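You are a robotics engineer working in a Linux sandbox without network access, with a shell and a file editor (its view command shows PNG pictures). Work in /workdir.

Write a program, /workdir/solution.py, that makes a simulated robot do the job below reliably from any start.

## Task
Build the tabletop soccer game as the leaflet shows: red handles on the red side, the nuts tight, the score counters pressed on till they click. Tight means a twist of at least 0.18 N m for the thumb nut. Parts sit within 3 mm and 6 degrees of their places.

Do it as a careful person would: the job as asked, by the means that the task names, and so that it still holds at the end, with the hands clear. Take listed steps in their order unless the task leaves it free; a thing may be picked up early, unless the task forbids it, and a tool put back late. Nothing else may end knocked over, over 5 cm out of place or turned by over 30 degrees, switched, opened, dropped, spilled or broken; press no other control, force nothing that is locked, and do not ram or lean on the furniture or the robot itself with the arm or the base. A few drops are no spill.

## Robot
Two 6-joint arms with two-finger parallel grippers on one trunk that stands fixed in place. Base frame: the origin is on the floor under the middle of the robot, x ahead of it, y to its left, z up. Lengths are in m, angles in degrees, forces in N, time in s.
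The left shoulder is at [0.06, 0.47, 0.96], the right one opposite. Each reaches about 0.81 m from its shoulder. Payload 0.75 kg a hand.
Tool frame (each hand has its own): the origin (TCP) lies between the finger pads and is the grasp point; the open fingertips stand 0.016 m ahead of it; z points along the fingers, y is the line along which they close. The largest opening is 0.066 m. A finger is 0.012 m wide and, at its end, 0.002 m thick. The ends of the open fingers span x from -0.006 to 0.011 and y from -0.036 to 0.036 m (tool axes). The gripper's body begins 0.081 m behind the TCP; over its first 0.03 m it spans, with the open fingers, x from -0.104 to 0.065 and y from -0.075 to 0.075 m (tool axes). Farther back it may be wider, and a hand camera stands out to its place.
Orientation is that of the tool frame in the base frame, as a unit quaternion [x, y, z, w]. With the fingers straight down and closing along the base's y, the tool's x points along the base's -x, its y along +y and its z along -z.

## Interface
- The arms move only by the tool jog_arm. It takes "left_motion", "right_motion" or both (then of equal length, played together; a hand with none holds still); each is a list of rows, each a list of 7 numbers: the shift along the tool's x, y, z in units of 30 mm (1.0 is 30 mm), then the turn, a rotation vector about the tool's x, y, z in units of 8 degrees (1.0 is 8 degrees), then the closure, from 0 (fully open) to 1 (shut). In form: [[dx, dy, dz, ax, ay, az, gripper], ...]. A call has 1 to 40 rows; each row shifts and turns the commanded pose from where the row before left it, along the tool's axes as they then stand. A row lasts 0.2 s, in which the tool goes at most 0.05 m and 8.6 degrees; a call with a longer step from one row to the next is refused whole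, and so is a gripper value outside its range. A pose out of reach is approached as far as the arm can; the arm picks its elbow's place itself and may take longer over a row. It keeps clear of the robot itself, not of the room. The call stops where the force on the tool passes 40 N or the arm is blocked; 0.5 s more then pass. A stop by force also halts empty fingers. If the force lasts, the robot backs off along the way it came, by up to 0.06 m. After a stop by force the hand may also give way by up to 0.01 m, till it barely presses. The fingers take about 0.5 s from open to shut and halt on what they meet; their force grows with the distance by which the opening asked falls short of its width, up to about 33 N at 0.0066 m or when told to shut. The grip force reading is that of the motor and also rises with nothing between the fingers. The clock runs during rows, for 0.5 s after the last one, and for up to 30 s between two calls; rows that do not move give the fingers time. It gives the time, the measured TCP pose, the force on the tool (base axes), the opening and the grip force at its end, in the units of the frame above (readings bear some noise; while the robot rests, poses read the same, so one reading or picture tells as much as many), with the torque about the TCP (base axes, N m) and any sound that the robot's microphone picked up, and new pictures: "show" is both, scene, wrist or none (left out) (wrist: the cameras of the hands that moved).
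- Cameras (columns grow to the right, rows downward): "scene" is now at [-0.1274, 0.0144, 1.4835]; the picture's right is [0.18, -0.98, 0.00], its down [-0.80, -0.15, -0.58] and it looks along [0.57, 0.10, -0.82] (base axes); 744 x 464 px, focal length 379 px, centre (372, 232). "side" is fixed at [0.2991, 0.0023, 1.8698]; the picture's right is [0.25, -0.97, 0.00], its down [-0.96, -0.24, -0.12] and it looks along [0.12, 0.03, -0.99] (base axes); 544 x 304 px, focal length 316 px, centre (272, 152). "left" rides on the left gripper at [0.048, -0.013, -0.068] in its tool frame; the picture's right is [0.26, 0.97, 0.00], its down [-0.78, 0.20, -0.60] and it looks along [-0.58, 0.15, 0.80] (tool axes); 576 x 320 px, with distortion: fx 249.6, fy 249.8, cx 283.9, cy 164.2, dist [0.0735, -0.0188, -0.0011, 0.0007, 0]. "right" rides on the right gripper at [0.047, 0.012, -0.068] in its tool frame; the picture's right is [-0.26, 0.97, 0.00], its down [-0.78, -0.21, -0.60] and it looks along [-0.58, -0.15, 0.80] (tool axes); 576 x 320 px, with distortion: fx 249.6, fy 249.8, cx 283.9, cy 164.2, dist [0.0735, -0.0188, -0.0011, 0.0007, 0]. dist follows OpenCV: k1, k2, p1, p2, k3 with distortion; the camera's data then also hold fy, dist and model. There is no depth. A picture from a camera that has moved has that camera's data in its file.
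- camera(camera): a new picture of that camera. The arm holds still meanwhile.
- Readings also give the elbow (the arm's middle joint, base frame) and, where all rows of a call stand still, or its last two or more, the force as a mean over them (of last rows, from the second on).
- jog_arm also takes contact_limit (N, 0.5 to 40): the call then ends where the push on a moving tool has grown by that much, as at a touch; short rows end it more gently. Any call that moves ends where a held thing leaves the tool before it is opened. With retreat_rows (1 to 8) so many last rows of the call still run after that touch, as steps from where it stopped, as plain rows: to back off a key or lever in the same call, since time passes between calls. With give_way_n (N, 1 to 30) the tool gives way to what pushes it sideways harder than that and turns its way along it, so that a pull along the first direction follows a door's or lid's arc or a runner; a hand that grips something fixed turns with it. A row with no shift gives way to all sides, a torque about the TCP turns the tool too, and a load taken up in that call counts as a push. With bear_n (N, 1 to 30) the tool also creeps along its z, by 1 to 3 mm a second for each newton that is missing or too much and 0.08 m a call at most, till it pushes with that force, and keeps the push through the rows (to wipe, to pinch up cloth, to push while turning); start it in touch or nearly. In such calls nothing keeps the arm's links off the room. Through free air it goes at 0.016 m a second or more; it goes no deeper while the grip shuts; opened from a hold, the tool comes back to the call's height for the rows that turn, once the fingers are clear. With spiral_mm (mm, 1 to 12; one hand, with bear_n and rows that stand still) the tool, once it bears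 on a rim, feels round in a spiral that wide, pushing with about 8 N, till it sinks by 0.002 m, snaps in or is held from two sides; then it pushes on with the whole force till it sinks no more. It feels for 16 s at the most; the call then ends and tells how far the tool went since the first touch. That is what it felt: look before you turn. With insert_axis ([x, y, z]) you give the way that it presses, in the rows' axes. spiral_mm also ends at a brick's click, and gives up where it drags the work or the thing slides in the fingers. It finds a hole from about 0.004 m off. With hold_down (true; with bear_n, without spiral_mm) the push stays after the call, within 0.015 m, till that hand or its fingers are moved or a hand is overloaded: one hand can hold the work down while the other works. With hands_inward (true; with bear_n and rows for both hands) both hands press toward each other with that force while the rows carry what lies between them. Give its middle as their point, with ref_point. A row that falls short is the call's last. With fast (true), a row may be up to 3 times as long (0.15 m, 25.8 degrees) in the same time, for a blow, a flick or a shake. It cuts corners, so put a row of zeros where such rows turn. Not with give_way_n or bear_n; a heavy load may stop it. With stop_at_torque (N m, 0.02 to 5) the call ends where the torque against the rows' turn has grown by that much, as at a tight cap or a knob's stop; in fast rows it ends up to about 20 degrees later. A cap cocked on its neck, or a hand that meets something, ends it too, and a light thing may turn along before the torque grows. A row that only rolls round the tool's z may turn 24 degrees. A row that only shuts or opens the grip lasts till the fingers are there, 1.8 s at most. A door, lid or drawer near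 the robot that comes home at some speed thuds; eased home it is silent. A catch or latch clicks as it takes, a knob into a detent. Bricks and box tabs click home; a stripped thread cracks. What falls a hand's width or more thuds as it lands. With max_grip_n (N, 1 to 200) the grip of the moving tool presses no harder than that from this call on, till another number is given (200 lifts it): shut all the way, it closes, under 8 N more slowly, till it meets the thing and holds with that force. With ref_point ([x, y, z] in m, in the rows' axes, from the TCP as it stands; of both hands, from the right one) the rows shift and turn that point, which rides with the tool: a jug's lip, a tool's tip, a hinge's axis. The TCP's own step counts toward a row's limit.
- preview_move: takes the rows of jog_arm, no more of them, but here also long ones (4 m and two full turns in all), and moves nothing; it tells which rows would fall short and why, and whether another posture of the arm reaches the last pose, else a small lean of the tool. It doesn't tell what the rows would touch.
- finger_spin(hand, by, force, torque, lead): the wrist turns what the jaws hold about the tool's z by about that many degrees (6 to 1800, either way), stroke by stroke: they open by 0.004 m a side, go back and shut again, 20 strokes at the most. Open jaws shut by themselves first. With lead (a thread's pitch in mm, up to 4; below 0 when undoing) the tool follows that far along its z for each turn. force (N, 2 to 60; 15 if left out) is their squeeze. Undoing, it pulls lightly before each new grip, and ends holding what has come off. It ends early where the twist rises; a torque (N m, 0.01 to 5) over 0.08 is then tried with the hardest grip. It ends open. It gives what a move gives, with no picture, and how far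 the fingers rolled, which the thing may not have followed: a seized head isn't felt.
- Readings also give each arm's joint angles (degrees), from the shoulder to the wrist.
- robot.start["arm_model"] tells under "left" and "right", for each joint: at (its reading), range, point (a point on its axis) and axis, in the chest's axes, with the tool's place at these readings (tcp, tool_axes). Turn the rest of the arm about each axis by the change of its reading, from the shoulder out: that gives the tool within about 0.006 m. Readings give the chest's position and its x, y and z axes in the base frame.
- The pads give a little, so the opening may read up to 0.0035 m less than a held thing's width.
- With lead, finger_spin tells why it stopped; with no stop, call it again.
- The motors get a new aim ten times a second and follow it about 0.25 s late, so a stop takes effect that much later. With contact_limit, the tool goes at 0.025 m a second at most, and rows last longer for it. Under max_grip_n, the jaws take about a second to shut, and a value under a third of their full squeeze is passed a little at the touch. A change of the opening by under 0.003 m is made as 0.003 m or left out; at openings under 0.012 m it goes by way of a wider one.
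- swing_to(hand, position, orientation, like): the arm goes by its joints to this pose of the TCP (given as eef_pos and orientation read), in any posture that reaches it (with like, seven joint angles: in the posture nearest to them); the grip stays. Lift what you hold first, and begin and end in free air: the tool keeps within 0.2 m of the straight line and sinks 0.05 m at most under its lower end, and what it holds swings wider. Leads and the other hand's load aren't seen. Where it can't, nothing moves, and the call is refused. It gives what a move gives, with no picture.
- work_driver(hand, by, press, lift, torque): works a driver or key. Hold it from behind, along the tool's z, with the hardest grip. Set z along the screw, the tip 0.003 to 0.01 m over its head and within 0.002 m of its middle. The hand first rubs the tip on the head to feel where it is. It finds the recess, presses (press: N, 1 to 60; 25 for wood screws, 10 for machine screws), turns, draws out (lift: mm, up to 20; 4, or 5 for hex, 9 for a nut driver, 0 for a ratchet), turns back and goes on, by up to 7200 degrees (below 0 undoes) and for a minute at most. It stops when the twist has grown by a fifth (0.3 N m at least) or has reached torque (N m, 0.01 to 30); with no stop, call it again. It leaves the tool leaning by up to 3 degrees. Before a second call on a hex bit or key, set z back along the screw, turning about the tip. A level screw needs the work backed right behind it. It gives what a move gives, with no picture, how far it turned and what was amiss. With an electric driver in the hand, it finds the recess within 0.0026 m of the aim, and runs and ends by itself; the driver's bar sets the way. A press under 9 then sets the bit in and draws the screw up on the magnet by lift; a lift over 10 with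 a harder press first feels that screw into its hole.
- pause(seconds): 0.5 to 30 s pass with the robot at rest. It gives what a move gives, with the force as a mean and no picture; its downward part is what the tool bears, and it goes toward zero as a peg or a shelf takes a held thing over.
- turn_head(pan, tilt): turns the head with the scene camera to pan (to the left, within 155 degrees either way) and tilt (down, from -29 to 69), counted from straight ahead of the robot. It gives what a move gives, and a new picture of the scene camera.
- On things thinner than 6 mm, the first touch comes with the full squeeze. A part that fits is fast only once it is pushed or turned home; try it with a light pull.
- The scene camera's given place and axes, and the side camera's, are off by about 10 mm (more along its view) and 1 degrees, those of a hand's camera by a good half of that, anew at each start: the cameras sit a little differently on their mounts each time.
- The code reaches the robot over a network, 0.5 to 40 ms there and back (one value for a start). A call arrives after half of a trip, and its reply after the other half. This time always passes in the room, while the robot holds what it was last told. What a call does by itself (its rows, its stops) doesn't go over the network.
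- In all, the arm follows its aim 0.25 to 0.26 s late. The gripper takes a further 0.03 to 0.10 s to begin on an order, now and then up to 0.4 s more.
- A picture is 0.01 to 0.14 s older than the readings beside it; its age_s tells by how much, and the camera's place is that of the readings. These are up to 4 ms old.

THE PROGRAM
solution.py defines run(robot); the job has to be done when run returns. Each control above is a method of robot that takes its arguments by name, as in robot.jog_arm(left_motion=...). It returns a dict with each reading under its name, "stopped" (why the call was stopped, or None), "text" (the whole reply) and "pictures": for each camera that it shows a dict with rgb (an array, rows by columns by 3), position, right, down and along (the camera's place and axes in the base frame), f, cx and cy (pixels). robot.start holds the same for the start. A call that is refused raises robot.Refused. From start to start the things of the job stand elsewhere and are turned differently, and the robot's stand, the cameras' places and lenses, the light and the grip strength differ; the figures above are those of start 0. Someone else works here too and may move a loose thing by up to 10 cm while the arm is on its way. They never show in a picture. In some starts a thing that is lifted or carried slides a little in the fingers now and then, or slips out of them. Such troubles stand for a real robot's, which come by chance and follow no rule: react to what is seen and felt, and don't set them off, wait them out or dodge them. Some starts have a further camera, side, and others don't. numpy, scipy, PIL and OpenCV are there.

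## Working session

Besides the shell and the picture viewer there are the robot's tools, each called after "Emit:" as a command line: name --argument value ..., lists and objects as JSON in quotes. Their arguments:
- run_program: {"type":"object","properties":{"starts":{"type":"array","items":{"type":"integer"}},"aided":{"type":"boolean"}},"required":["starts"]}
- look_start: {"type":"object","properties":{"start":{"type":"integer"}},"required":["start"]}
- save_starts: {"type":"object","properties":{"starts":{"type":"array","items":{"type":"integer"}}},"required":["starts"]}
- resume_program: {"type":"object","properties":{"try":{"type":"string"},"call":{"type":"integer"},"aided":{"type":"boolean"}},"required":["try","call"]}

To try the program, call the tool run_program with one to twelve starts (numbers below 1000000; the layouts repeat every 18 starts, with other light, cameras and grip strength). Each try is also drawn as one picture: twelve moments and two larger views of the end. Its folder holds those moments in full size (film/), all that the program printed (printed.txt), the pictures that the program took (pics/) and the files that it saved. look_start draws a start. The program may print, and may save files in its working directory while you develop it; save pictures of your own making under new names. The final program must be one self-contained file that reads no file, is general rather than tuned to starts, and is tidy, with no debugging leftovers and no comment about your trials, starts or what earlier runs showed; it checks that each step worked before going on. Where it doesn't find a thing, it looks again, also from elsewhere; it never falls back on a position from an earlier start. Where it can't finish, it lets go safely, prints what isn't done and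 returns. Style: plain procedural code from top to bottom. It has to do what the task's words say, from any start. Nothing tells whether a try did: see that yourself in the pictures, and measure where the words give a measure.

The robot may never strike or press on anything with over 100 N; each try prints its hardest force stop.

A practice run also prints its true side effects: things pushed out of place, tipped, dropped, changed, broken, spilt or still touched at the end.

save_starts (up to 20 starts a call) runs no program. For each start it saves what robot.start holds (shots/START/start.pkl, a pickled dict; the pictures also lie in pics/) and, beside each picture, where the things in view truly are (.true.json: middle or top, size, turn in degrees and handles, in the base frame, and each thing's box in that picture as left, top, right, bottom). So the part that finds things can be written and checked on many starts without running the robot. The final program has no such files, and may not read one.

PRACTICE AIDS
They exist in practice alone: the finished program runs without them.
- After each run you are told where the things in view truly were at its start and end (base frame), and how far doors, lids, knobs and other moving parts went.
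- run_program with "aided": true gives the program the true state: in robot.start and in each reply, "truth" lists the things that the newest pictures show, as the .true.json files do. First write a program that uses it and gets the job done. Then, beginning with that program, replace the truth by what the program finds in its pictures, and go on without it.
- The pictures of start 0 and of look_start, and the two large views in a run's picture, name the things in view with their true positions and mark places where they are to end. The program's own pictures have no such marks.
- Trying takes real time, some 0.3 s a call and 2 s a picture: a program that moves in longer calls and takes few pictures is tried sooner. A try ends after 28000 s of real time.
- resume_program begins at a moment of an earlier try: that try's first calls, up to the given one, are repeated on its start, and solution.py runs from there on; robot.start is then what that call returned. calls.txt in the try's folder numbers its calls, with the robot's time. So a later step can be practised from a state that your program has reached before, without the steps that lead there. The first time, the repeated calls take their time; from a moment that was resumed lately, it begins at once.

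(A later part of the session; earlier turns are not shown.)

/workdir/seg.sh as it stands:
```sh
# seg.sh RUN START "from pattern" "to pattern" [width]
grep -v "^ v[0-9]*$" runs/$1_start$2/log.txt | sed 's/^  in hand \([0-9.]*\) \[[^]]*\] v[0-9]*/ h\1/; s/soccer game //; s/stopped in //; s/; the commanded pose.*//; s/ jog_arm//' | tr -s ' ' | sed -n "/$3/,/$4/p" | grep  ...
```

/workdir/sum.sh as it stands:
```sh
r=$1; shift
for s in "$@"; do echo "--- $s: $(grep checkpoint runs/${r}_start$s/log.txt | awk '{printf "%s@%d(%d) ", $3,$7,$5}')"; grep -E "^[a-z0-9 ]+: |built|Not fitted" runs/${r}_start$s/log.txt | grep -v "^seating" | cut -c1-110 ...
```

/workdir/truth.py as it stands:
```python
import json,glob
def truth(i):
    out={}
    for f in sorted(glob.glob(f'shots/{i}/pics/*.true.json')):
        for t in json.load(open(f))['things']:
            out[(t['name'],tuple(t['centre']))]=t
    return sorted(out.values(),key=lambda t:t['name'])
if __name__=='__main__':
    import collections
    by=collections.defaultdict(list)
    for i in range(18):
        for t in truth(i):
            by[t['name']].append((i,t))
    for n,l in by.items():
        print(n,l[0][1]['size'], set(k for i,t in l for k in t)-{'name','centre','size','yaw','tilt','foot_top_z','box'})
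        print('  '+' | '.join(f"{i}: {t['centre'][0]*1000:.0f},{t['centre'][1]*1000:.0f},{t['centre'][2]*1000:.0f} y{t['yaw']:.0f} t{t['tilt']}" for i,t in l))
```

View /workdir/v/v.png

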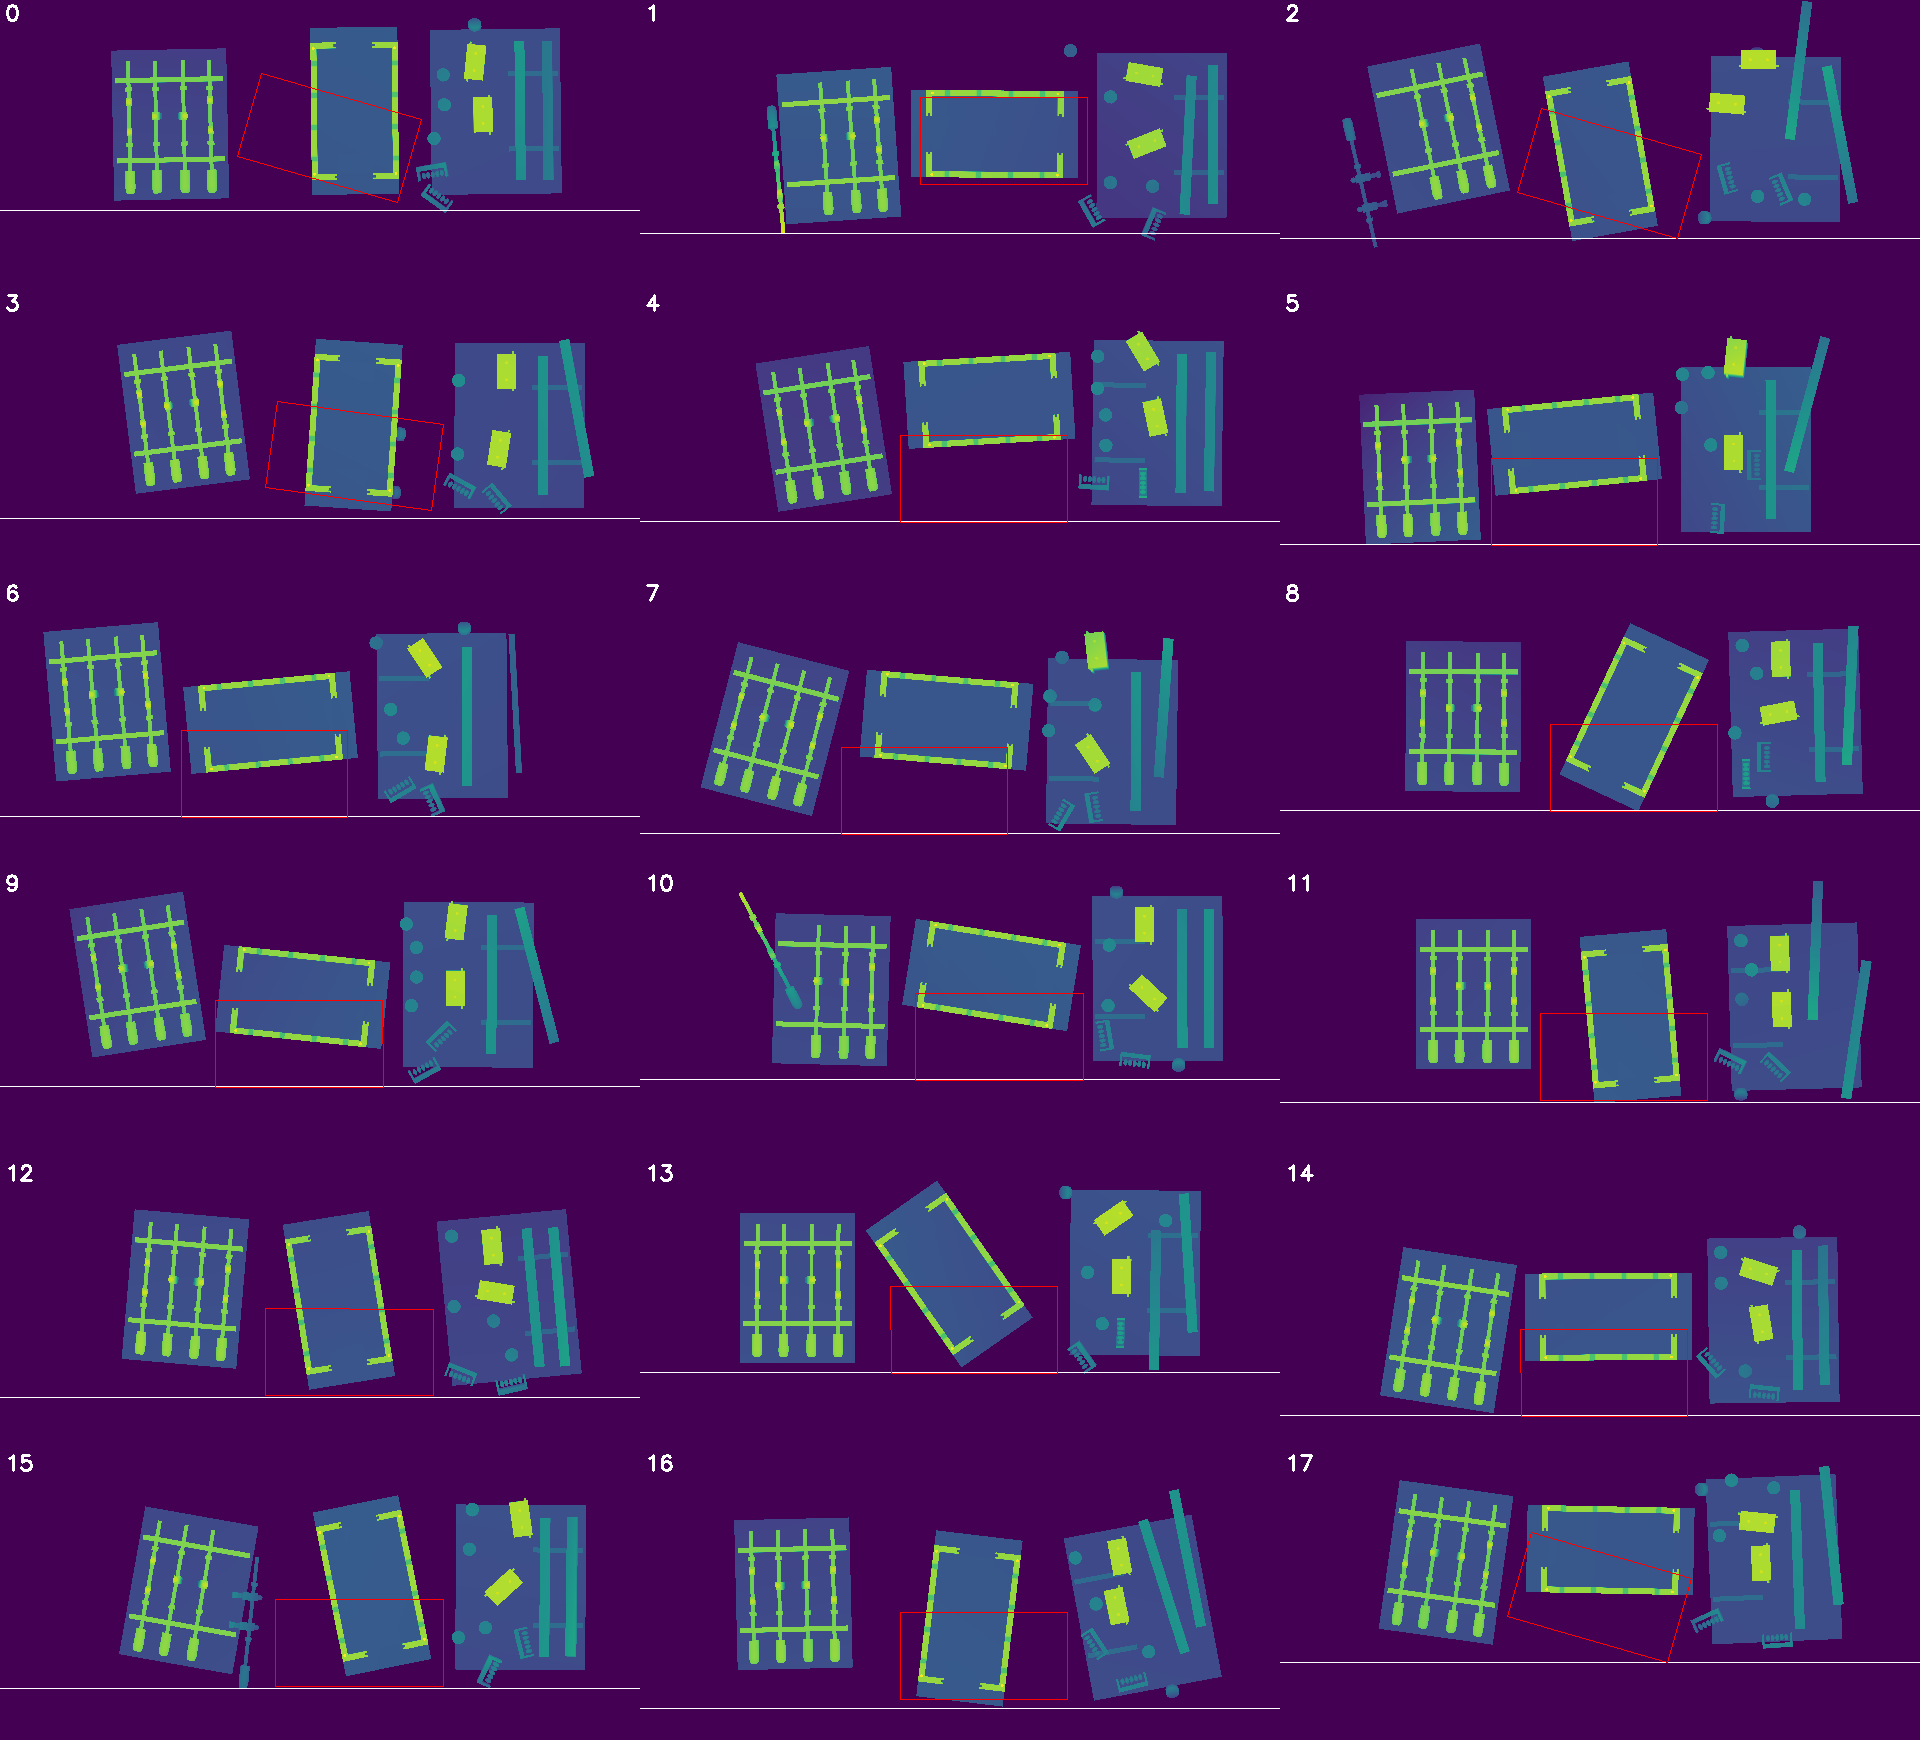

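```bash
cd /workdir && sh sum.sh 040 21 18; sh seg.sh 040 21 "checkpoint stock" "checkpoint box" 150 | head -40; sh seg.sh 040 21 "checkpoint nut_2" "checkpoint nut_3" 150 | head -150
```

```text
--- 21: cal@131(40) stock@262(75) box@453(187) blue_goal@527(235) red_goal@710(334) red_keeper_rod@881(406) blue_keeper_rod@1106(503) blue_striker_rod@1245(569) red_striker_rod@1334(615) rail_2@1409(656) rail_1@1499(698) nut_1@1968(1029) nut_3@2765(1594) nut_4@3358(1983) nut_2@3861(2338) red_counter@4073(2445) blue_counter@4241(2528) red_keeper_rod@4260(2532) blue_keeper_rod@4269(2535) red_striker_rod@4277(2538) blue_striker_rod@4284(2541) 
      1 box: the arm was stopped: stopped in row 1 (left hand): the held thing left the tool; the commanded pose is no
      1 red goal: it isn't where it was
      1 red keeper rod: the arm was stopped: stopped in row 8 (left hand): the held thing left the tool; the commanded
      1 blue keeper rod: the arm was stopped: stopped in row 7 (left hand): the held thing left the tool; the commande
      1 nut 3: it doesn't go in
      1 nut 4: the box isn't where it was
      1 The game is built.
--- 18: cal@130(40) stock@332(92) box@436(153) red_goal@539(219) blue_goal@691(308) blue_keeper_rod@762(344) red_keeper_rod@862(389) blue_striker_rod@949(429) red_striker_rod@1034(469) rail_2@1119(512) rail_1@1265(590) nut_1@2249(1141) nut_2@2668(1464) nut_3@3431(2041) 
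      1 nut 1: it isn't where it was
      1 nut 1: it isn't to be seen
     14 nut 4: no grasp reaches it
      1 Not fitted: nut 4, red counter, blue counter
== checkpoint stock call 75 clock 262.2 cpu 72
look box 1.65 (488.4 32.1 740.2 yaw -3.9 tilt 0.2)
drag to (497.0 30.0 740.0 yaw -90.0 tilt 0.0) 31 reach 0.639
 stud left 1.63 [0.06 0.05 0.2 ]
 stud right 1.57 [0.03 0.45 0.68]
 TRUE 96 box [0.48 0.04 0.78] -4.0 0 moved 6
 TRUE 97 box [0.48 0.04 0.79] -4.0 0 moved 8
 TRUE 98 box [0.47 0.05 0.78] -5.0 0 moved 7
 TRUE 99 box [0.47 0.06 0.79] -5.0 0 moved 8
 TRUE 100 box [0.47 0.06 0.78] -6.0 0 moved 6
 TRUE 101 box [0.46 0.07 0.78] -7.0 0 moved 6
 TRUE 102 box [0.46 0.07 0.79] -8.0 0 moved 7
 TRUE 103 box [0.45 0.07 0.79] -10.0 0 moved 5
 TRUE 104 box [0.45 0.08 0.79] -11.0 0 moved 5
 TRUE 106 box [0.45 0.09 0.79] -15.0 0 moved 7
 TRUE 108 box [0.44 0.09 0.79] -20.0 0 moved 5
 TRUE 115 red keeper rod [0.52 0.36 0.79] -81.0 11 moved 16
 TRUE 115 blue striker rod [0.51 0.46 0.79] -81.0 11 moved 12
 TRUE 115 red striker rod [0.53 0.3 0.79] -81.0 10 moved 18
 TRUE 115 blue keeper rod [0.52 0.41 0.79] -81.0 11 moved 15
 TRUE 115 rod rack [0.52 0.39 0.77] -81.0 0 moved 17
 TRUE 116 red keeper rod [0.53 0.37 0.79] -78.0 11 moved 12
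 TRUE 116 blue striker rod [0.51 0.47 0.79] -78.0 11 moved 9
 TRUE 116 red striker rod [0.54 0.31 0.79] -78.0 11 moved 13
 TRUE 116 blue keeper rod [0.52 0.42 0.79] -78.0 11 moved 10
 TRUE 116 rod rack [0.53 0.39 0.77] -78.0 0 moved 11
 TRUE 117 red keeper rod [0.54 0.38 0.79] -75.0 11 moved 10
 TRUE 117 blue striker rod [0.51 0.48 0.79] -75.0 11 moved 7
 TRUE 117 red striker rod [0.55 0.32 0.79] -75.0 11 moved 14
 TRUE 117 blue keeper rod [0.53 0.42 0.79] -75.0 11 moved 9
 TRUE 117 rod rack [0.54 0.4 0.77] -75.0 0 moved 9
 TRUE 118 red keeper rod [0.55 0.38 0.79] -73.0 11 moved 9
 TRUE 118 blue striker rod [0.52 0.48 0.79] -73.0 11 moved 5
 TRUE 118 red striker rod [0.56 0.33 0.79] -73.0 11 moved 9
 TRUE 118 blue keeper rod [0.53 0.43 0.79] -73.0 11 moved 7
 TRUE 118 rod rack [0.54 0.41 0.77] -73.0 0 moved 8
 TRUE 119 red keeper rod [0.56 0.38 0.79] -71.0 11 moved 9
 TRUE 119 blue striker rod [0.52 0.48 0.79] -71.0 11 moved 5
 TRUE 119 red striker rod [0.57 0.33 0.79] -71.0 10 moved 12
 TRUE 119 blue keeper rod [0.54 0.43 0.79] -71.0 11 moved 6
== checkpoint nut_2 call 2338 clock 3861.2 cpu 452
look red counter 1.25 (378.0 -184.6 754.6 yaw -127.1 tilt 89.6)
seating red counter: across 452.1 above -80.2
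plan red counter right 8.2 0.0 50 40 w60 (391.6 -120.6 740.1 yaw 0.8 tilt 0.0) False
 hover 1.07 [ 0.6 -1.6 1.6 2.2 -0.8 -0.1]
 down [ 0.8 -0.4 1. -0.1 -0.1 -0.5] [-0.3, 1.0, -0.2]
 shut 0.0594 [1.2, 2.4, 0.5]
 h1.1 feel 0.3/3 -0.2/4 -0.1/3 1.3/4 2.7/6 drift [1.2 1.8]
 set down 3.5
 TRUE 2365 red score counter [ 0.39 -0.12 0.75] -179.0 0 moved 67
look red counter 1.11 (392.4 -117.9 738.5 yaw 0.9 tilt 2.5)
 seen box 1.51 (401.9 121.3 739.3 yaw -119.2 tilt 0.4) [-1. 1. -1.]
seating red counter: across 385.3 above -75.2
plan red counter right 3.4 0.0 22 20 w16 (446.3 34.7 820.0 yaw 150.8 tilt 0.0) False
 hover 1.18 [ 1.1 -0.4 0.1 -1.5 -1.8 -0.6]
 down [ 2.4 1.3 1.5 0.1 -0.3 -0.1] [0.5, 0.2, -0.7]
 shut 0.0149 [2.6, 2.2, -0.2]
 h1.08 feel -2.9/-0 -1.7/2 -0.2/4 1.2/7 2.2/10 drift [1.1 0.9]
 set down 4.0
 TRUE 2391 red score counter [0.44 0.03 0.83] 151.0 0 moved 180
look red counter 1.19 (447.3 34.6 819.3 yaw 151.2 tilt 0.7)
 seen box 1.66 (402.9 119.7 740.5 yaw -119.1 tilt 0.1) [ 1. -2. 0.]
seating red counter: across 222.9 above 4.7
plan red counter left 0.2 0.0 9 10 w16 (472.8 245.5 814.0 yaw -119.1 tilt 0.0) True
 hover 1.21 [-0.4 -0.1 -0.3 -2. -0.2 -0.4]
 down [ 0.5 1.1 2.1 0.1 0. -0.1] [-5.4, 6.0, -1.2]
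 shut 0.0149 [-4.5, 4.4, 0.3]
 h1.11 box 1.67 [ 1.8 -0.4 -2.3 0.1 -0.6 0.2]
 goal 1.81 [-0.8 0.4 0. -0. -0. -0.4]
 h1.0 box 1.65 [-0.4 -0.7 0.3 -0. -0. 0. ]
 goal 1.82 [ 0.3 0.4 0. -0. 0. 0.1]
 feel 2.7/10 3.3/10 4.6/10 drift [ 1.3 -0.7]
 h1.06 box 1.57 [ 0.4 0. 0.2 -0. -0. 0.1]
 goal 1.56 [ 0.4 0.6 0.1 -0. 0. -0.1]
 try [3.1 1.6] landed [4.2 4. 1.6] bias [ 0.2 -0.5 1.5] [ 0.7 0.5 -0.4]
 feel 0.4/3 -0.1/3 0.2/2 0.6/2 0.3/2 drift [-0.8 0.1]
 h1.09 box 1.29 [-0.4 0.6 0.1 -0. -0. -0.1]
 goal 1.84 [ 0.1 -0.7 1.1 0.1 -0. -0.3]
 try [0. 0.] landed [-0.7 1. -6.9] bias [ 0.2 -0.5 1.5] [-1.9 -2.1 -0.1]
 press 2 [6.3, -2.6, 12.0] [-0.2 -0. -1.2]
 press 4 [5.3, -1.8, 14.3] [-0.1 0. -1.3]
 press 6 [3.8, -2.0, 15.4] [ 0.2 -0.1 -1.4]
 press 8 [-0.2, 0.4, 13.6] [ 0.6 -0.4 -1.2]
 [2436] ['heard: snap']
 press 10 [0.2, 1.2, 14.7] [ 0.8 -0.5 -2.3]
 TRUE 2438 red score counter [0.47 0.25 0.83] 61.0 0 moved 214
look red counter 1.14 (474.1 245.5 813.9 yaw -118.6 tilt 1.2)
 seen rack 1.26 (584.0 433.7 742.0 yaw -69.6 tilt 0.9) [-1. 10. -3.]
 seen box 1.52 (404.0 119.1 740.7 yaw -119.1 tilt 0.1) [0. 0. 2.]
look box 1.52 (404.0 119.1 740.7 yaw -119.1 tilt 0.1)
seating red counter: across 0.8 above -1.4
== checkpoint red_counter call 2445 clock 4073.0 cpu 481
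look blue counter 1.26 (351.4 -263.3 754.7 yaw -162.9 tilt 88.9)
seating blue counter: across 255.7 above -79.4
plan blue counter right 4.4 0.0 49 40 w60 (364.3 -229.6 747.8 yaw 0.9 tilt 0.0) False
 hover 1.06 [ 0. -1.8 -1. 1.2 -2.2 0. ]
 down [ 1.2 0.2 0.3 0.2 -0.2 -0. ] [0.2, 0.4, -1.5]
 shut 0.0594 [0.0, 1.1, 0.3]
 h1.11 feel 1.1/3 1.6/2 1.5/4 1.7/4 3.1/6 drift [0.9 0.6]
 set down 5.3
 TRUE 2470 blue score counter [ 0.36 -0.23 0.76] 1.0 0 moved 34
look blue counter 1.19 (365.3 -228.6 747.9 yaw 1.6 tilt 0.5)
 seen box 1.53 (403.9 119.8 740.6 yaw -119.1 tilt 0.1) [-0. 1. 1.]
look box 1.53 (403.9 119.8 740.6 yaw -119.1 tilt 0.1)
seating blue counter: across 231.8 above -66.5
plan blue counter right 0.0 0.0 1 0 w16 (333.9 -6.1 814.0 yaw -119.1 tilt 0.0) True
 hover 1.2 [-0.7 -0.7 -0.2 0.2 0.4 0. ]
 down [ 0.1 0.5 0.8 0.1 -0.2 -0. ] [-1.4, 0.1, 0.3]
 shut 0.0149 [-2.2, -2.3, 0.4]
 h1.17 box 1.6 [-0.9 1.5 -0.5 0.3 -0.1 -0.1]
 goal 1.82 [-0. -0.3 0.4 -0. -0. 0.1]
 h1.18 box 1.69 [ 0.1 0.5 -0.9 0.1 0. -0. ]
 goal 1.86 [-0.2 -0.4 0.5 -0. -0. 0. ]
 feel 1.2/3 0.9/7 2.4/8 3.8/12 drift [0.4 0.1]
 h1.14 box 1.67 [ 0.4 -0.6 0.7 -0.1 -0.1 -0.1]
 goal 1.56 [ 0.6 0. 0. -0. 0. 0.1]
 try [-3.3 1.2] landed [-3.7 1. 0. ] bias [0.1 0.3 0.8] [ 0.3 -0.1 0.1]
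 feel 1.4/2 1.2/2 2.3/3 2.3/3 1.3/2 drift [-0.8 -0.9]
 h1.17 box 1.76 [-0.3 0.6 0.3 -0.1 0. 0. ]
 goal 1.69 [-0.7 -0.2 0.1 0. -0. -0.1]
 try [0. 0.] landed [ 0.4 0. -6.2] bias [0.1 0.3 0.8] [ 0.2 -0.1 0.3]
 press 2 [1.8, 4.3, 6.8] [0.4 0.6 0. ]
 press 4 [2.7, 3.6, 9.4] [ 0.6 0.9 -0.1]
 press 6 [0.6, 1.6, 10.8] [ 0.9 1.2 -0.4]
 press 8 [2.3, 4.3, 14.7] [ 1.2 1.5 -0.4]
 press 10 [2.2, 2.8, 16.6] [ 1.3 1.5 -0.5]
 press 12 [-0.8, 0.7, 17.4] [ 1.3 1.5 -0.5]
 press 14 [0.3, -1.0, 20.1] [ 1.3 1.6 -0.6]
 press 16 [-0.9, -1.5, 22.1] [ 1.4 1.6 -0.7]
 [2522] ['heard: snap']
 press 18 [-1.0, -2.2, 21.8] [ 1. 1.1 -1.6]
 TRUE 2524 blue score counter [ 0.33 -0.01 0.83] -119.0 0 moved 235
look blue counter 1.19 (333.0 -3.7 812.6 yaw -119.4 tilt 0.7)
 seen box 1.57 (403.0 121.0 740.3 yaw -119.3 tilt 0.1) [ 0. -1. 1.]
seating blue counter: across 1.1 above -1.6
== checkpoint blue_counter call 2528 clock 4241.9 cpu 505
 seen red keeper rod 1.31 (450.1 201.7 796.8 yaw -119.1 tilt 11.8) [ 2. -0. 1.]
look red keeper rod 1.31 (450.1 201.7 796.8 yaw -119.1 tilt 11.8)
seating red keeper rod: across 1.4 above 0.5
== checkpoint red_keeper_rod call 2532 clock 4260.1 cpu 509
 seen blue keeper rod 1.36 (358.0 35.6 796.5 yaw 60.5 tilt 11.6) [2. 2. 1.]
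look blue keeper rod 1.36 (358.0 35.6 796.5 yaw 60.5 tilt 11.6)
seating blue keeper rod: across 1.5 above 0.9
== checkpoint blue_keeper_rod call 2535 clock 4269.6 cpu 513
 seen red striker rod 1.3 (389.7 90.6 795.1 yaw -119.1 tilt 11.9) [ 1. -2. -1.]
look red striker rod 1.3 (389.7 90.6 795.1 yaw -119.1 tilt 11.9)
seating red striker rod: across 2.2 above -2.2
== checkpoint red_striker_rod call 2538 clock 4277.2 cpu 515
 seen blue striker rod 1.27 (419.4 147.0 797.1 yaw 60.7 tilt 10.7) [2. 2. 1.]
look blue striker rod 1.27 (419.4 147.0 797.1 yaw 60.7 tilt 10.7)
seating blue striker rod: across 1.3 above 2.0
== checkpoint blue_striker_rod call 2541 clock 4284.8 cpu 518
The game is built.
```

```bash
cd /workdir && python - <<'E'
from truth import truth
for t in truth(3): print(t['name'],t['centre'],t.get('yaw'),t.get('tilt'))
E
sh seg.sh 040 21 "checkpoint cal" "checkpoint stock" 150 | grep -i nut; sh seg.sh 040 21 "checkpoint stock" "checkpoint box" 150 | grep -v TRUE; grep "TRUE.*rack" runs/040_start21/log.txt | tail -3
```

```text
blue goal [0.438, -0.259, 0.783] -99.0 0
blue keeper rod [0.504, 0.4, 0.787] -83.0 11
blue score counter [0.34, -0.254, 0.756] 135.0 90
blue striker rod [0.498, 0.454, 0.787] -83.0 0
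red goal [0.593, -0.274, 0.783] -90.0 0
red keeper rod [0.511, 0.349, 0.787] -83.0 11
red score counter [0.363, -0.18, 0.756] 113.0 90
red striker rod [0.517, 0.294, 0.787] -83.0 0
soccer game box [0.485, 0.032, 0.784] -4.0 0
soccer parts board [0.485, -0.3, 0.748] -90.0 0
thumb nut [0.575, -0.178, 0.755] -173.0 0
thumb nut [0.659, -0.322, 0.751] -105.0 37
thumb nut [0.495, -0.162, 0.752] 18.0 43
thumb nut [0.428, -0.176, 0.755] -114.0 0
top rail [0.485, -0.348, 0.762] 0.0 0
top rail [0.52, -0.414, 0.762] -170.0 0
 seen nut 1 1.62 (430.6 -176.6 747.4 yaw -112.5 tilt 3.9) [-1. 1. 0.]
look nut 1 1.62 (430.6 -176.6 747.4 yaw -112.5 tilt 3.9)
look nut 2 1.3 (498.7 -161.8 739.9 yaw 97.4 tilt 5.9)
 way round nut 3 1.44 1.37 True
 seen nut 3 1.44 (577.7 -178.1 751.5 yaw -127.4 tilt 3.0) [-1. 0. 4.]
 way round nut 2 1.24 1.18 True
look nut 2 1.24 (498.7 -161.8 739.9 yaw 97.4 tilt 5.9)
 forget nut 2 (498.7 -161.8 739.9 yaw 97.4 tilt 5.9)
 seen nut 4 1.52 (354.7 -43.5 746.8 yaw 83.8 tilt 117.9) [ 9. 2. -11.]
look nut 4 1.52 (354.7 -43.5 746.8 yaw 83.8 tilt 117.9)
 seen nut 2 1.45 (471.4 -53.6 750.6 yaw 90.9 tilt 117.6) 
== checkpoint stock call 75 clock 262.2 cpu 72
look box 1.65 (488.4 32.1 740.2 yaw -3.9 tilt 0.2)
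drag to (497.0 30.0 740.0 yaw -90.0 tilt 0.0) 31 reach 0.639
 stud left 1.63 [0.06 0.05 0.2 ]
 stud right 1.57 [0.03 0.45 0.68]
 [122] ['row 1 (left hand): the held thing left the tool
box: the arm was stopped: row 1 (left hand): the held thing left the tool
 seen box 1.66 (469.5 54.5 740.1 yaw -68.0 tilt 0.1) [-8. -0. 0.]
look box 1.66 (469.5 54.5 740.1 yaw -68.0 tilt 0.1)
drag to (497.0 40.0 740.0 yaw -98.0 tilt 0.0) 31 reach 0.625
 stud left 1.57 [1.58 0.84 0.56]
 stud right 1.48 [1.19 2.02 0.28]
 seen box 1.62 (498.5 41.9 739.7 yaw -97.2 tilt 0.2) [ 1. 2. -0.]
look box 1.62 (498.5 41.9 739.7 yaw -97.2 tilt 0.2)
== checkpoint box call 187 clock 453.1 cpu 86
   TRUE 120 rod rack [0.56 0.41 0.77] -68.0 0 moved 10
   TRUE 131 rod rack [0.57 0.41 0.77] -65.0 0 moved 13
   TRUE 1666 rod rack [0.58 0.43 0.77] -70.0 0 moved 23
```

```bash
cd /workdir && sh seg.sh 040 21 "checkpoint nut_1" "checkpoint nut_4" 140 | grep -v "^ nut \|^ stroke\|^ h[0-9]" | head -150
```

```text
== checkpoint nut_1 call 1029 clock 1968.1 cpu 281
look nut 3 1.3 (577.6 -177.8 748.8 yaw -127.5 tilt 2.1)
 seen nut 3 1.42 (577.5 -178.9 751.8 yaw -52.5 tilt 3.2) [-0. -1. 3.]
look nut 3 1.42 (577.5 -178.9 751.8 yaw -52.5 tilt 3.2)
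seating nut 3: across 89.4 above -68.4
plan nut 3 right 1.4 0.1 12 15 w27 (564.4 -90.3 820.0 yaw 38.2 tilt 0.0) True
 hover 1.62 [ 0.5 1.1 -3.3 1.6 0.6 -0.1]
 down [-0.5 0.5 -0.1 -0.3 0.1 -0.4] [-7.6, -4.7, -0.3]
 shut 0.0257 [3.7, 2.5, -0.2]
 feel 1.7/-0 2.4/1 3.9/1 5.4/4 drift [0.9 0.4]
 try [2. 2.9] landed [2.7 3.3 0. ] bias [-0.1 0.1 -0.1] [-0.5 -0.2 -0.2]
 feel 1.3/2 1.8/7 drift [ 0.3 -0.1]
 try [0. 0.] landed [-0. 0.3 -3.4] bias [-0.1 0.1 -0.1] [-0.2 0.1 -0.3]
 TRUE 1071 thumb nut [ 0.56 -0.09 0.83] -147.0 0 moved 119
look nut 3 1.27 (564.2 -89.7 826.4 yaw 63.3 tilt 0.4)
look nut 3 1.27 (564.2 -89.7 826.4 yaw 63.3 tilt 0.4)
 forget nut 3 (564.2 -89.7 826.4 yaw 63.3 tilt 0.4)
look nut 3 1.33 (428.4 -177.1 747.4 yaw -38.6 tilt 15.7)
 seen nut 3 1.51 (431.4 -176.0 748.3 yaw -37.5 tilt 2.1) [1. 1. 1.]
look nut 3 1.51 (431.4 -176.0 748.3 yaw -37.5 tilt 2.1)
 seen box 1.55 (498.1 43.7 739.7 yaw -97.0 tilt 0.1) [-1. -0. -1.]
look box 1.55 (498.1 43.7 739.7 yaw -97.0 tilt 0.1)
seating nut 3: across 157.1 above -71.3
plan nut 3 right 1.3 0.0 13 15 w27 (563.3 -90.2 820.0 yaw 38.0 tilt 0.0) True
 hover 1.5 [-0.2 0.1 0.9 -0.2 -0.4 0. ]
 down [-1. -1.5 -0. 0. 0.3 -0.1] [-4.1, -1.9, -0.5]
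 shut 0.0257 [-1.3, -0.2, -0.1]
 feel 4.1/14 5.5/15 drift [0.2 0.1]
 try [2.3 2.6] landed [ 1.4 4.2 10.4] bias [ 0.9 -0.8 1.5] [-0.4 0.2 0.2]
 feel 3.9/20 5.3/22 drift [0.4 0.2]
 try [0. 0.] landed [-4.8 3.4 5.8] bias [ 3.6 -3.2 6. ] [0.2 0.6 0.1]
 feel 4.0/20 5.5/22 drift [1. 1.5]
 try [0. 0.] landed [-2.2 -0.2 5.7] bias [ 3.6 -3.2 6. ] [-0.1 0.2 0.3]
 feel 3.9/18 5.5/22 drift [0.7 2. ]
 try [0. 0.] landed [-1.3 0.3 5.7] bias [ 3.6 -3.2 6. ] [-0.2 0.2 0.1]
 feel 4.0/17 5.5/18 drift [0.3 0.1]
 try [0. 0.] landed [ 1.7 -0.4 5.8] bias [ 3.6 -3.2 6. ] [-0.1 -0. -0. ]
 feel 3.9/16 5.4/17 drift [0.5 2.8]
 try [0. 0.] landed [-0.1 -0.8 6.6] bias [ 3.6 -3.2 6. ] [-0.4 0.2 0.5]
 feel 3.9/15 5.4/18 drift [1. 1.]
 try [0. 0.2] landed [-2.3 -0.9 5.9] bias [ 3.6 -3.2 6. ] [-0.4 0.2 0.2]
 feel 4.1/17 5.5/19 drift [1. 0.7]
 try [0. 0.2] landed [2.6 2. 5.9] bias [ 3.6 -3.2 6. ] [-0.1 -0.1 0. ]
 feel 3.9/17 5.2/18 drift [0.3 0.5]
 try [0. 0.2] landed [0.4 0.4 5.5] bias [ 3.6 -3.2 6. ] [-0.1 0.1 0. ]
 feel 3.9/19 5.4/16 drift [1.8 2.6]
 try [0. 0.2] landed [-2.1 0.7 5.7] bias [ 3.6 -3.2 6. ] [-0. 0.2 -0.2]
 feel 3.9/17 5.4/15 drift [0.9 0.9]
 try [0. 0.2] landed [ 0.4 -0.9 5.7] bias [ 3.6 -3.2 6. ] [-0.1 0.1 -0.1]
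 feel 3.8/15 5.3/17 drift [0.9 0.5]
 try [-0.2 0.5] landed [0.8 0.2 5.4] bias [ 3.6 -3.2 6. ] [ 0.1 0.1 -0. ]
 feel 4.1/13 5.3/15 drift [1.7 1.8]
 try [-0.2 0.5] landed [-0.3 1. 5.6] bias [ 3.6 -3.2 6. ] [-0. 0.4 -0.2]
 feel 4.1/12 5.6/12 drift [1.5 1.2]
 try [-0.5 -0.2] landed [-0.9 0. 5.4] bias [ 3.6 -3.2 6. ] [-0. -0.4 -0.1]
 feel 3.7/18 4.9/19 drift [1. 1.9]
 try [0.5 1.2] landed [1.2 0.6 5.4] bias [ 3.6 -3.2 6. ] [-0.2 0. 0. ]
 feel 3.6/16 5.1/16 drift [1. 0.6]
 try [-0.2 -0.2] landed [1. 0. 5.4] bias [ 3.6 -3.2 6. ] [-0.2 0. -0.2]
 feel 3.9/12 5.3/13 drift [0.3 0.1]
 try [-0.5 -1.2] landed [-0.4 -2.4 5.5] bias [ 3.6 -3.2 6. ] [-0.5 0.4 -0.1]
 TRUE 1252 blue goal [ 0.48 -0.1 0.79] 83.0 0 moved 4
 feel 3.9/15 5.4/15 drift [0.9 0.5]
 try [-0.5 -0.5] landed [ 0.3 -0.5 5.4] bias [ 3.6 -3.2 6. ] [-0.5 0.3 -0.2]
 feel 3.5/12 4.8/13 drift [0.6 0.1]
 try [0. 1.5] landed [1.4 1.5 5.4] bias [ 3.6 -3.2 6. ] [-0.6 0.3 -0. ]
 feel 3.6/12 5.2/12 drift [0.8 0.4]
 try [-0.2 1.5] landed [ 0.4 -0.4 5.5] bias [ 3.6 -3.2 6. ] [-0.8 0.7 -0. ]
nut 3: it doesn't go in
 set down 4.5
 TRUE 1292 thumb nut [ 0.41 -0.03 0.83] -72.0 0 moved 44
 seen nut 3 1.62 (410.8 -26.6 820.5 yaw 172.4 tilt 0.8) [ 0. -0. -0.]
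look nut 3 1.62 (410.8 -26.6 820.5 yaw 172.4 tilt 0.8)
 seen box 1.61 (499.6 46.5 739.5 yaw -96.7 tilt 0.2) [-1. 1. -1.]
seating nut 3: across 166.0 above 0.6
plan nut 3 left 0.6 0.0 11 10 w27 (433.7 180.1 820.0 yaw -171.7 tilt 0.0) True
 hover 1.49 [ 0.3 -0.6 -0.3 -0.4 -0.1 -0. ]
 down [-0.8 -1.3 -0.6 -0.2 0. -0.1] [1.7, -3.7, -0.9]
 shut 0.0254 [2.3, -3.8, -0.5]
 feel -0.5/2 -0.5/3 0.4/7 1.9/7 drift [ 1. -0.4]
 try [ 2.5 -2.4] landed [ 3.1 -1.3 0. ] bias [-0.2 -0.2 0.3] [-0.6 0.3 0.5]
 feel 0.9/6 2.3/8 3.8/10 drift [-0.1 0.4]
 try [0. 0.] landed [0.7 1.3 0. ] bias [-0.2 -0.2 0.4] [-0.1 -0.4 -0. ]
 TRUE 1335 red goal [0.51 0.19 0.79] -97.0 0 moved 4
 feel 1.7/7 3.2/9 4.6/6 3.0/7 drift [-0.7 0. ]
 try [0. 0.] landed [-0.1 -0.4 -2.8] bias [-0.2 -0.2 0.4] [ 1.3 0.8 -0.2]
 TRUE 1338 thumb nut [0.43 0.18 0.83] -83.0 0 moved 207
look nut 3 1.64 (432.0 178.1 827.3 yaw -64.7 tilt 2.2)
 seen box 1.59 (500.1 45.4 739.7 yaw -96.3 tilt 0.1) [ 0. -0. -1.]
look box 1.59 (500.1 45.4 739.7 yaw -96.3 tilt 0.1)
seating nut 3: across 1.0 above 7.5
 TRUE 1400 red keeper rod [0.49 0.14 0.79] -96.0 11 moved 4
 TRUE 1463 red striker rod [0.47 0.02 0.79] -96.0 11 moved 4
 TRUE 1495 thumb nut [0.43 0.18 0.83] -65.0 0 moved 4
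look nut 3 1.59 (432.0 179.3 820.9 yaw -64.7 tilt 1.7)
 seen box 1.51 (498.9 46.9 740.2 yaw -96.3 tilt 0.1) [-1. 1. 0.]
look box 1.51 (498.9 46.9 740.2 yaw -96.3 tilt 0.1)
seating nut 3: across 0.7 above 0.6
== checkpoint nut_3 call 1594 clock 2765.1 cpu 361
look nut 4 1.01 (420.1 112.1 756.7 yaw -7.5 tilt 94.3)
look nut 4 0.96 (420.1 112.1 756.7 yaw -7.5 tilt 94.3)
 forget nut 4 (420.1 112.1 756.7 yaw -7.5 tilt 94.3)
look nut 4 0.01 (654.1 -101.7 741.0 yaw 112.3 tilt 8.0)
 way round nut 4 1.39 1.41 True
 seen nut 4 1.39 (566.5 -85.3 825.2 yaw -97.9 tilt 11.5) [-87. 15. 84.]
look nut 4 1.39 (566.5 -85.3 825.2 yaw -97.9 tilt 11.5)
 seen nut 4 1.47 (564.8 -87.6 826.4 yaw 82.5 tilt 1.5) [-1. -1. 1.]
look nut 4 1.47 (564.8 -87.6 826.4 yaw 82.5 tilt 1.5)
seating nut 4: across 1.3 above 6.2
plan nut 4 right 2.1 0.2 14 15 w27 (566.0 -86.7 820.0 yaw 38.7 tilt 0.0) True
 hover 1.6 [ 0.2 0.8 -2.2 1.1 1. -0. ]
 down [-0.8 -0.4 -3.8 -0.3 0.3 0.1] [4.9, 2.6, 0.3]
 shut 0.0257 [4.2, 2.8, 0.2]
 TRUE 1622 box [0.49 0.04 0.79] -97.0 2 moved 8
 TRUE 1622 red keeper rod [0.49 0.14 0.79] -97.0 9 moved 4
 TRUE 1622 blue striker rod [0.52 0.08 0.79] 83.0 9 moved 7
 TRUE 1622 red striker rod [0.47 0.02 0.79] -97.0 9 moved 10
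 TRUE 1622 blue keeper rod [ 0.5 -0.05 0.8 ] 83.0 9 moved 12
 TRUE 1622 top rail [0.41 0.06 0.82] 83.0 2 moved 7
 TRUE 1622 blue goal [ 0.47 -0.1 0.8 ] 83.0 2 moved 13
 TRUE 1622 top rail [0.57 0.04 0.82] -97.0 2 moved 10
 TRUE 1622 thumb nut [ 0.4 -0.07 0.84] -94.0 2 moved 6
 TRUE 1623 box [0.49 0.04 0.8 ] -97.0 5 moved 9
 TRUE 1623 red keeper rod [0.49 0.14 0.79] -97.0 7 moved 4
 TRUE 1623 blue striker rod [0.52 0.07 0.8 ] 83.0 6 moved 8
 TRUE 1623 red striker rod [0.47 0.01 0.8 ] -98.0 15 moved 10
 TRUE 1623 blue keeper rod [ 0.51 -0.05 0.81] 83.0 7 moved 13
 TRUE 1623 red goal [0.51 0.18 0.79] -97.0 5 moved 4
 TRUE 1623 top rail [0.41 0.06 0.83] 83.0 5 moved 7
 TRUE 1623 blue goal [ 0.48 -0.1 0.81] 83.0 5 moved 15
 TRUE 1623 top rail [0.57 0.04 0.83] -97.0 5 moved 8
 TRUE 1623 thumb nut [ 0.4 -0.07 0.85] -94.0 5 moved 13
nut 4: the box isn't where it was
 TRUE 1629 box [0.41 0.12 0.78] -120.0 0 moved 48
 TRUE 1629 red keeper rod [0.44 0.21 0.79] -120.0 11 moved 83
 TRUE 1629 blue striker rod [0.44 0.14 0.79] 60.0 9 moved 98
 TRUE 1629 red striker rod [0.37 0.1 0.79] -120.0 11 moved 127
 TRUE 1629 blue keeper rod [0.38 0.03 0.79] 59.0 11 moved 147
 TRUE 1629 red goal [0.48 0.24 0.79] -120.0 0 moved 63
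 TRUE 1629 top rail [0.34 0.16 0.81] 60.0 0 moved 127
 TRUE 1629 blue goal [ 0.33 -0.01 0.79] 60.0 0 moved 168
 TRUE 1629 top rail [0.47 0.08 0.81] -120.0 0 moved 65
 TRUE 1629 thumb nut [0.27 0.05 0.83] -117.0 0 moved 156
 TRUE 1629 thumb nut [0.4 0.27 0.83] -122.0 0 moved 91
 TRUE 1634 red keeper rod [0.43 0.22 0.79] -122.0 11 moved 9
 TRUE 1634 blue striker rod [0.44 0.14 0.79] 58.0 11 moved 9
 TRUE 1634 red striker rod [0.37 0.11 0.79] -122.0 11 moved 11
 TRUE 1634 blue keeper rod [0.37 0.04 0.79] 58.0 11 moved 13
 TRUE 1634 red goal [0.48 0.25 0.79] -122.0 0 moved 6
 TRUE 1634 top rail [0.33 0.17 0.81] 58.0 0 moved 11
```

```bash
cd /workdir && grep -n -B1 -A2 "seen nut 4 1.52\|seen nut 2 1.45\|look nut 3 1.27\|look nut 2 1.3 \|look nut 2 1.24" runs/040_start21/log.txt | cut -c1-100; cat vv.py
```

```text
36- v8
37:look nut 2 1.3 (498.7 -161.8 739.9 yaw 97.4 tilt 5.9)
38-    way round nut 3 1.44 1.37 True
39-    seen nut 3 1.44 (577.7 -178.1 751.5 yaw -127.4 tilt 3.0) [-1.  0.  4.]
--
41-    way round nut 2 1.24 1.18 True
42:look nut 2 1.24 (498.7 -161.8 739.9 yaw 97.4 tilt 5.9)
43- v10
44-    forget nut 2 (498.7 -161.8 739.9 yaw 97.4 tilt 5.9)
45:    seen nut 4 1.52 (354.7 -43.5 746.8 yaw 83.8 tilt 117.9) [  9.   2. -11.]
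46-look nut 4 1.52 (354.7 -43.5 746.8 yaw 83.8 tilt 117.9)
47:    seen nut 2 1.45 (471.4 -53.6 750.6 yaw 90.9 tilt 117.6) 
48- v11
49-== checkpoint stock call 75 clock 262.2 cpu 72
--
586-    stroke 17 borne 0.01 -2 1 1 4 1 4 | 0.0257 [-0.8 -0.8  0.9  0.1  0.2  0.5]
587:look nut 3 1.27 (564.2 -89.7 826.4 yaw 63.3 tilt 0.4)
588- v190
589:look nut 3 1.27 (564.2 -89.7 826.4 yaw 63.3 tilt 0.4)
590- v191
591-    forget nut 3 (564.2 -89.7 826.4 yaw 63.3 tilt 0.4)
from dev import *
list_things()
fs=[f for a in sys.argv[2:] for f in sorted(glob.glob('runs/%s*/view_%s*.pkl'%(sys.argv[1],a if not a.isdigit() else '%03d'%int(a))))]
ims=[]
for f in fs:
    v,items,st=load(f)
    its=[(THINGS[n]['model'],T) for n,T in items]
    im=draw(v,its,2,gamma=.75,blockers=its+[(THINGS[n]['model'],t['T']) for n,t in st.items() if t['fitted'] and t['T'] is not None and n not in dict(items)]); im=fitto(im,int(os.environ.get('W',640)),1000)
    cv2.putText(im,os.path.basename(f)[5:-4],(5,18),0,.6,(0,255,0),2); ims.append(im)
grid(ims,'v/v.png',min(len(ims),int(os.environ.get('C',2))))
```

```bash
cd /workdir && W=800 python vv.py 040_start21 9 10 11 190 191 192
```

```text
(no output)
```

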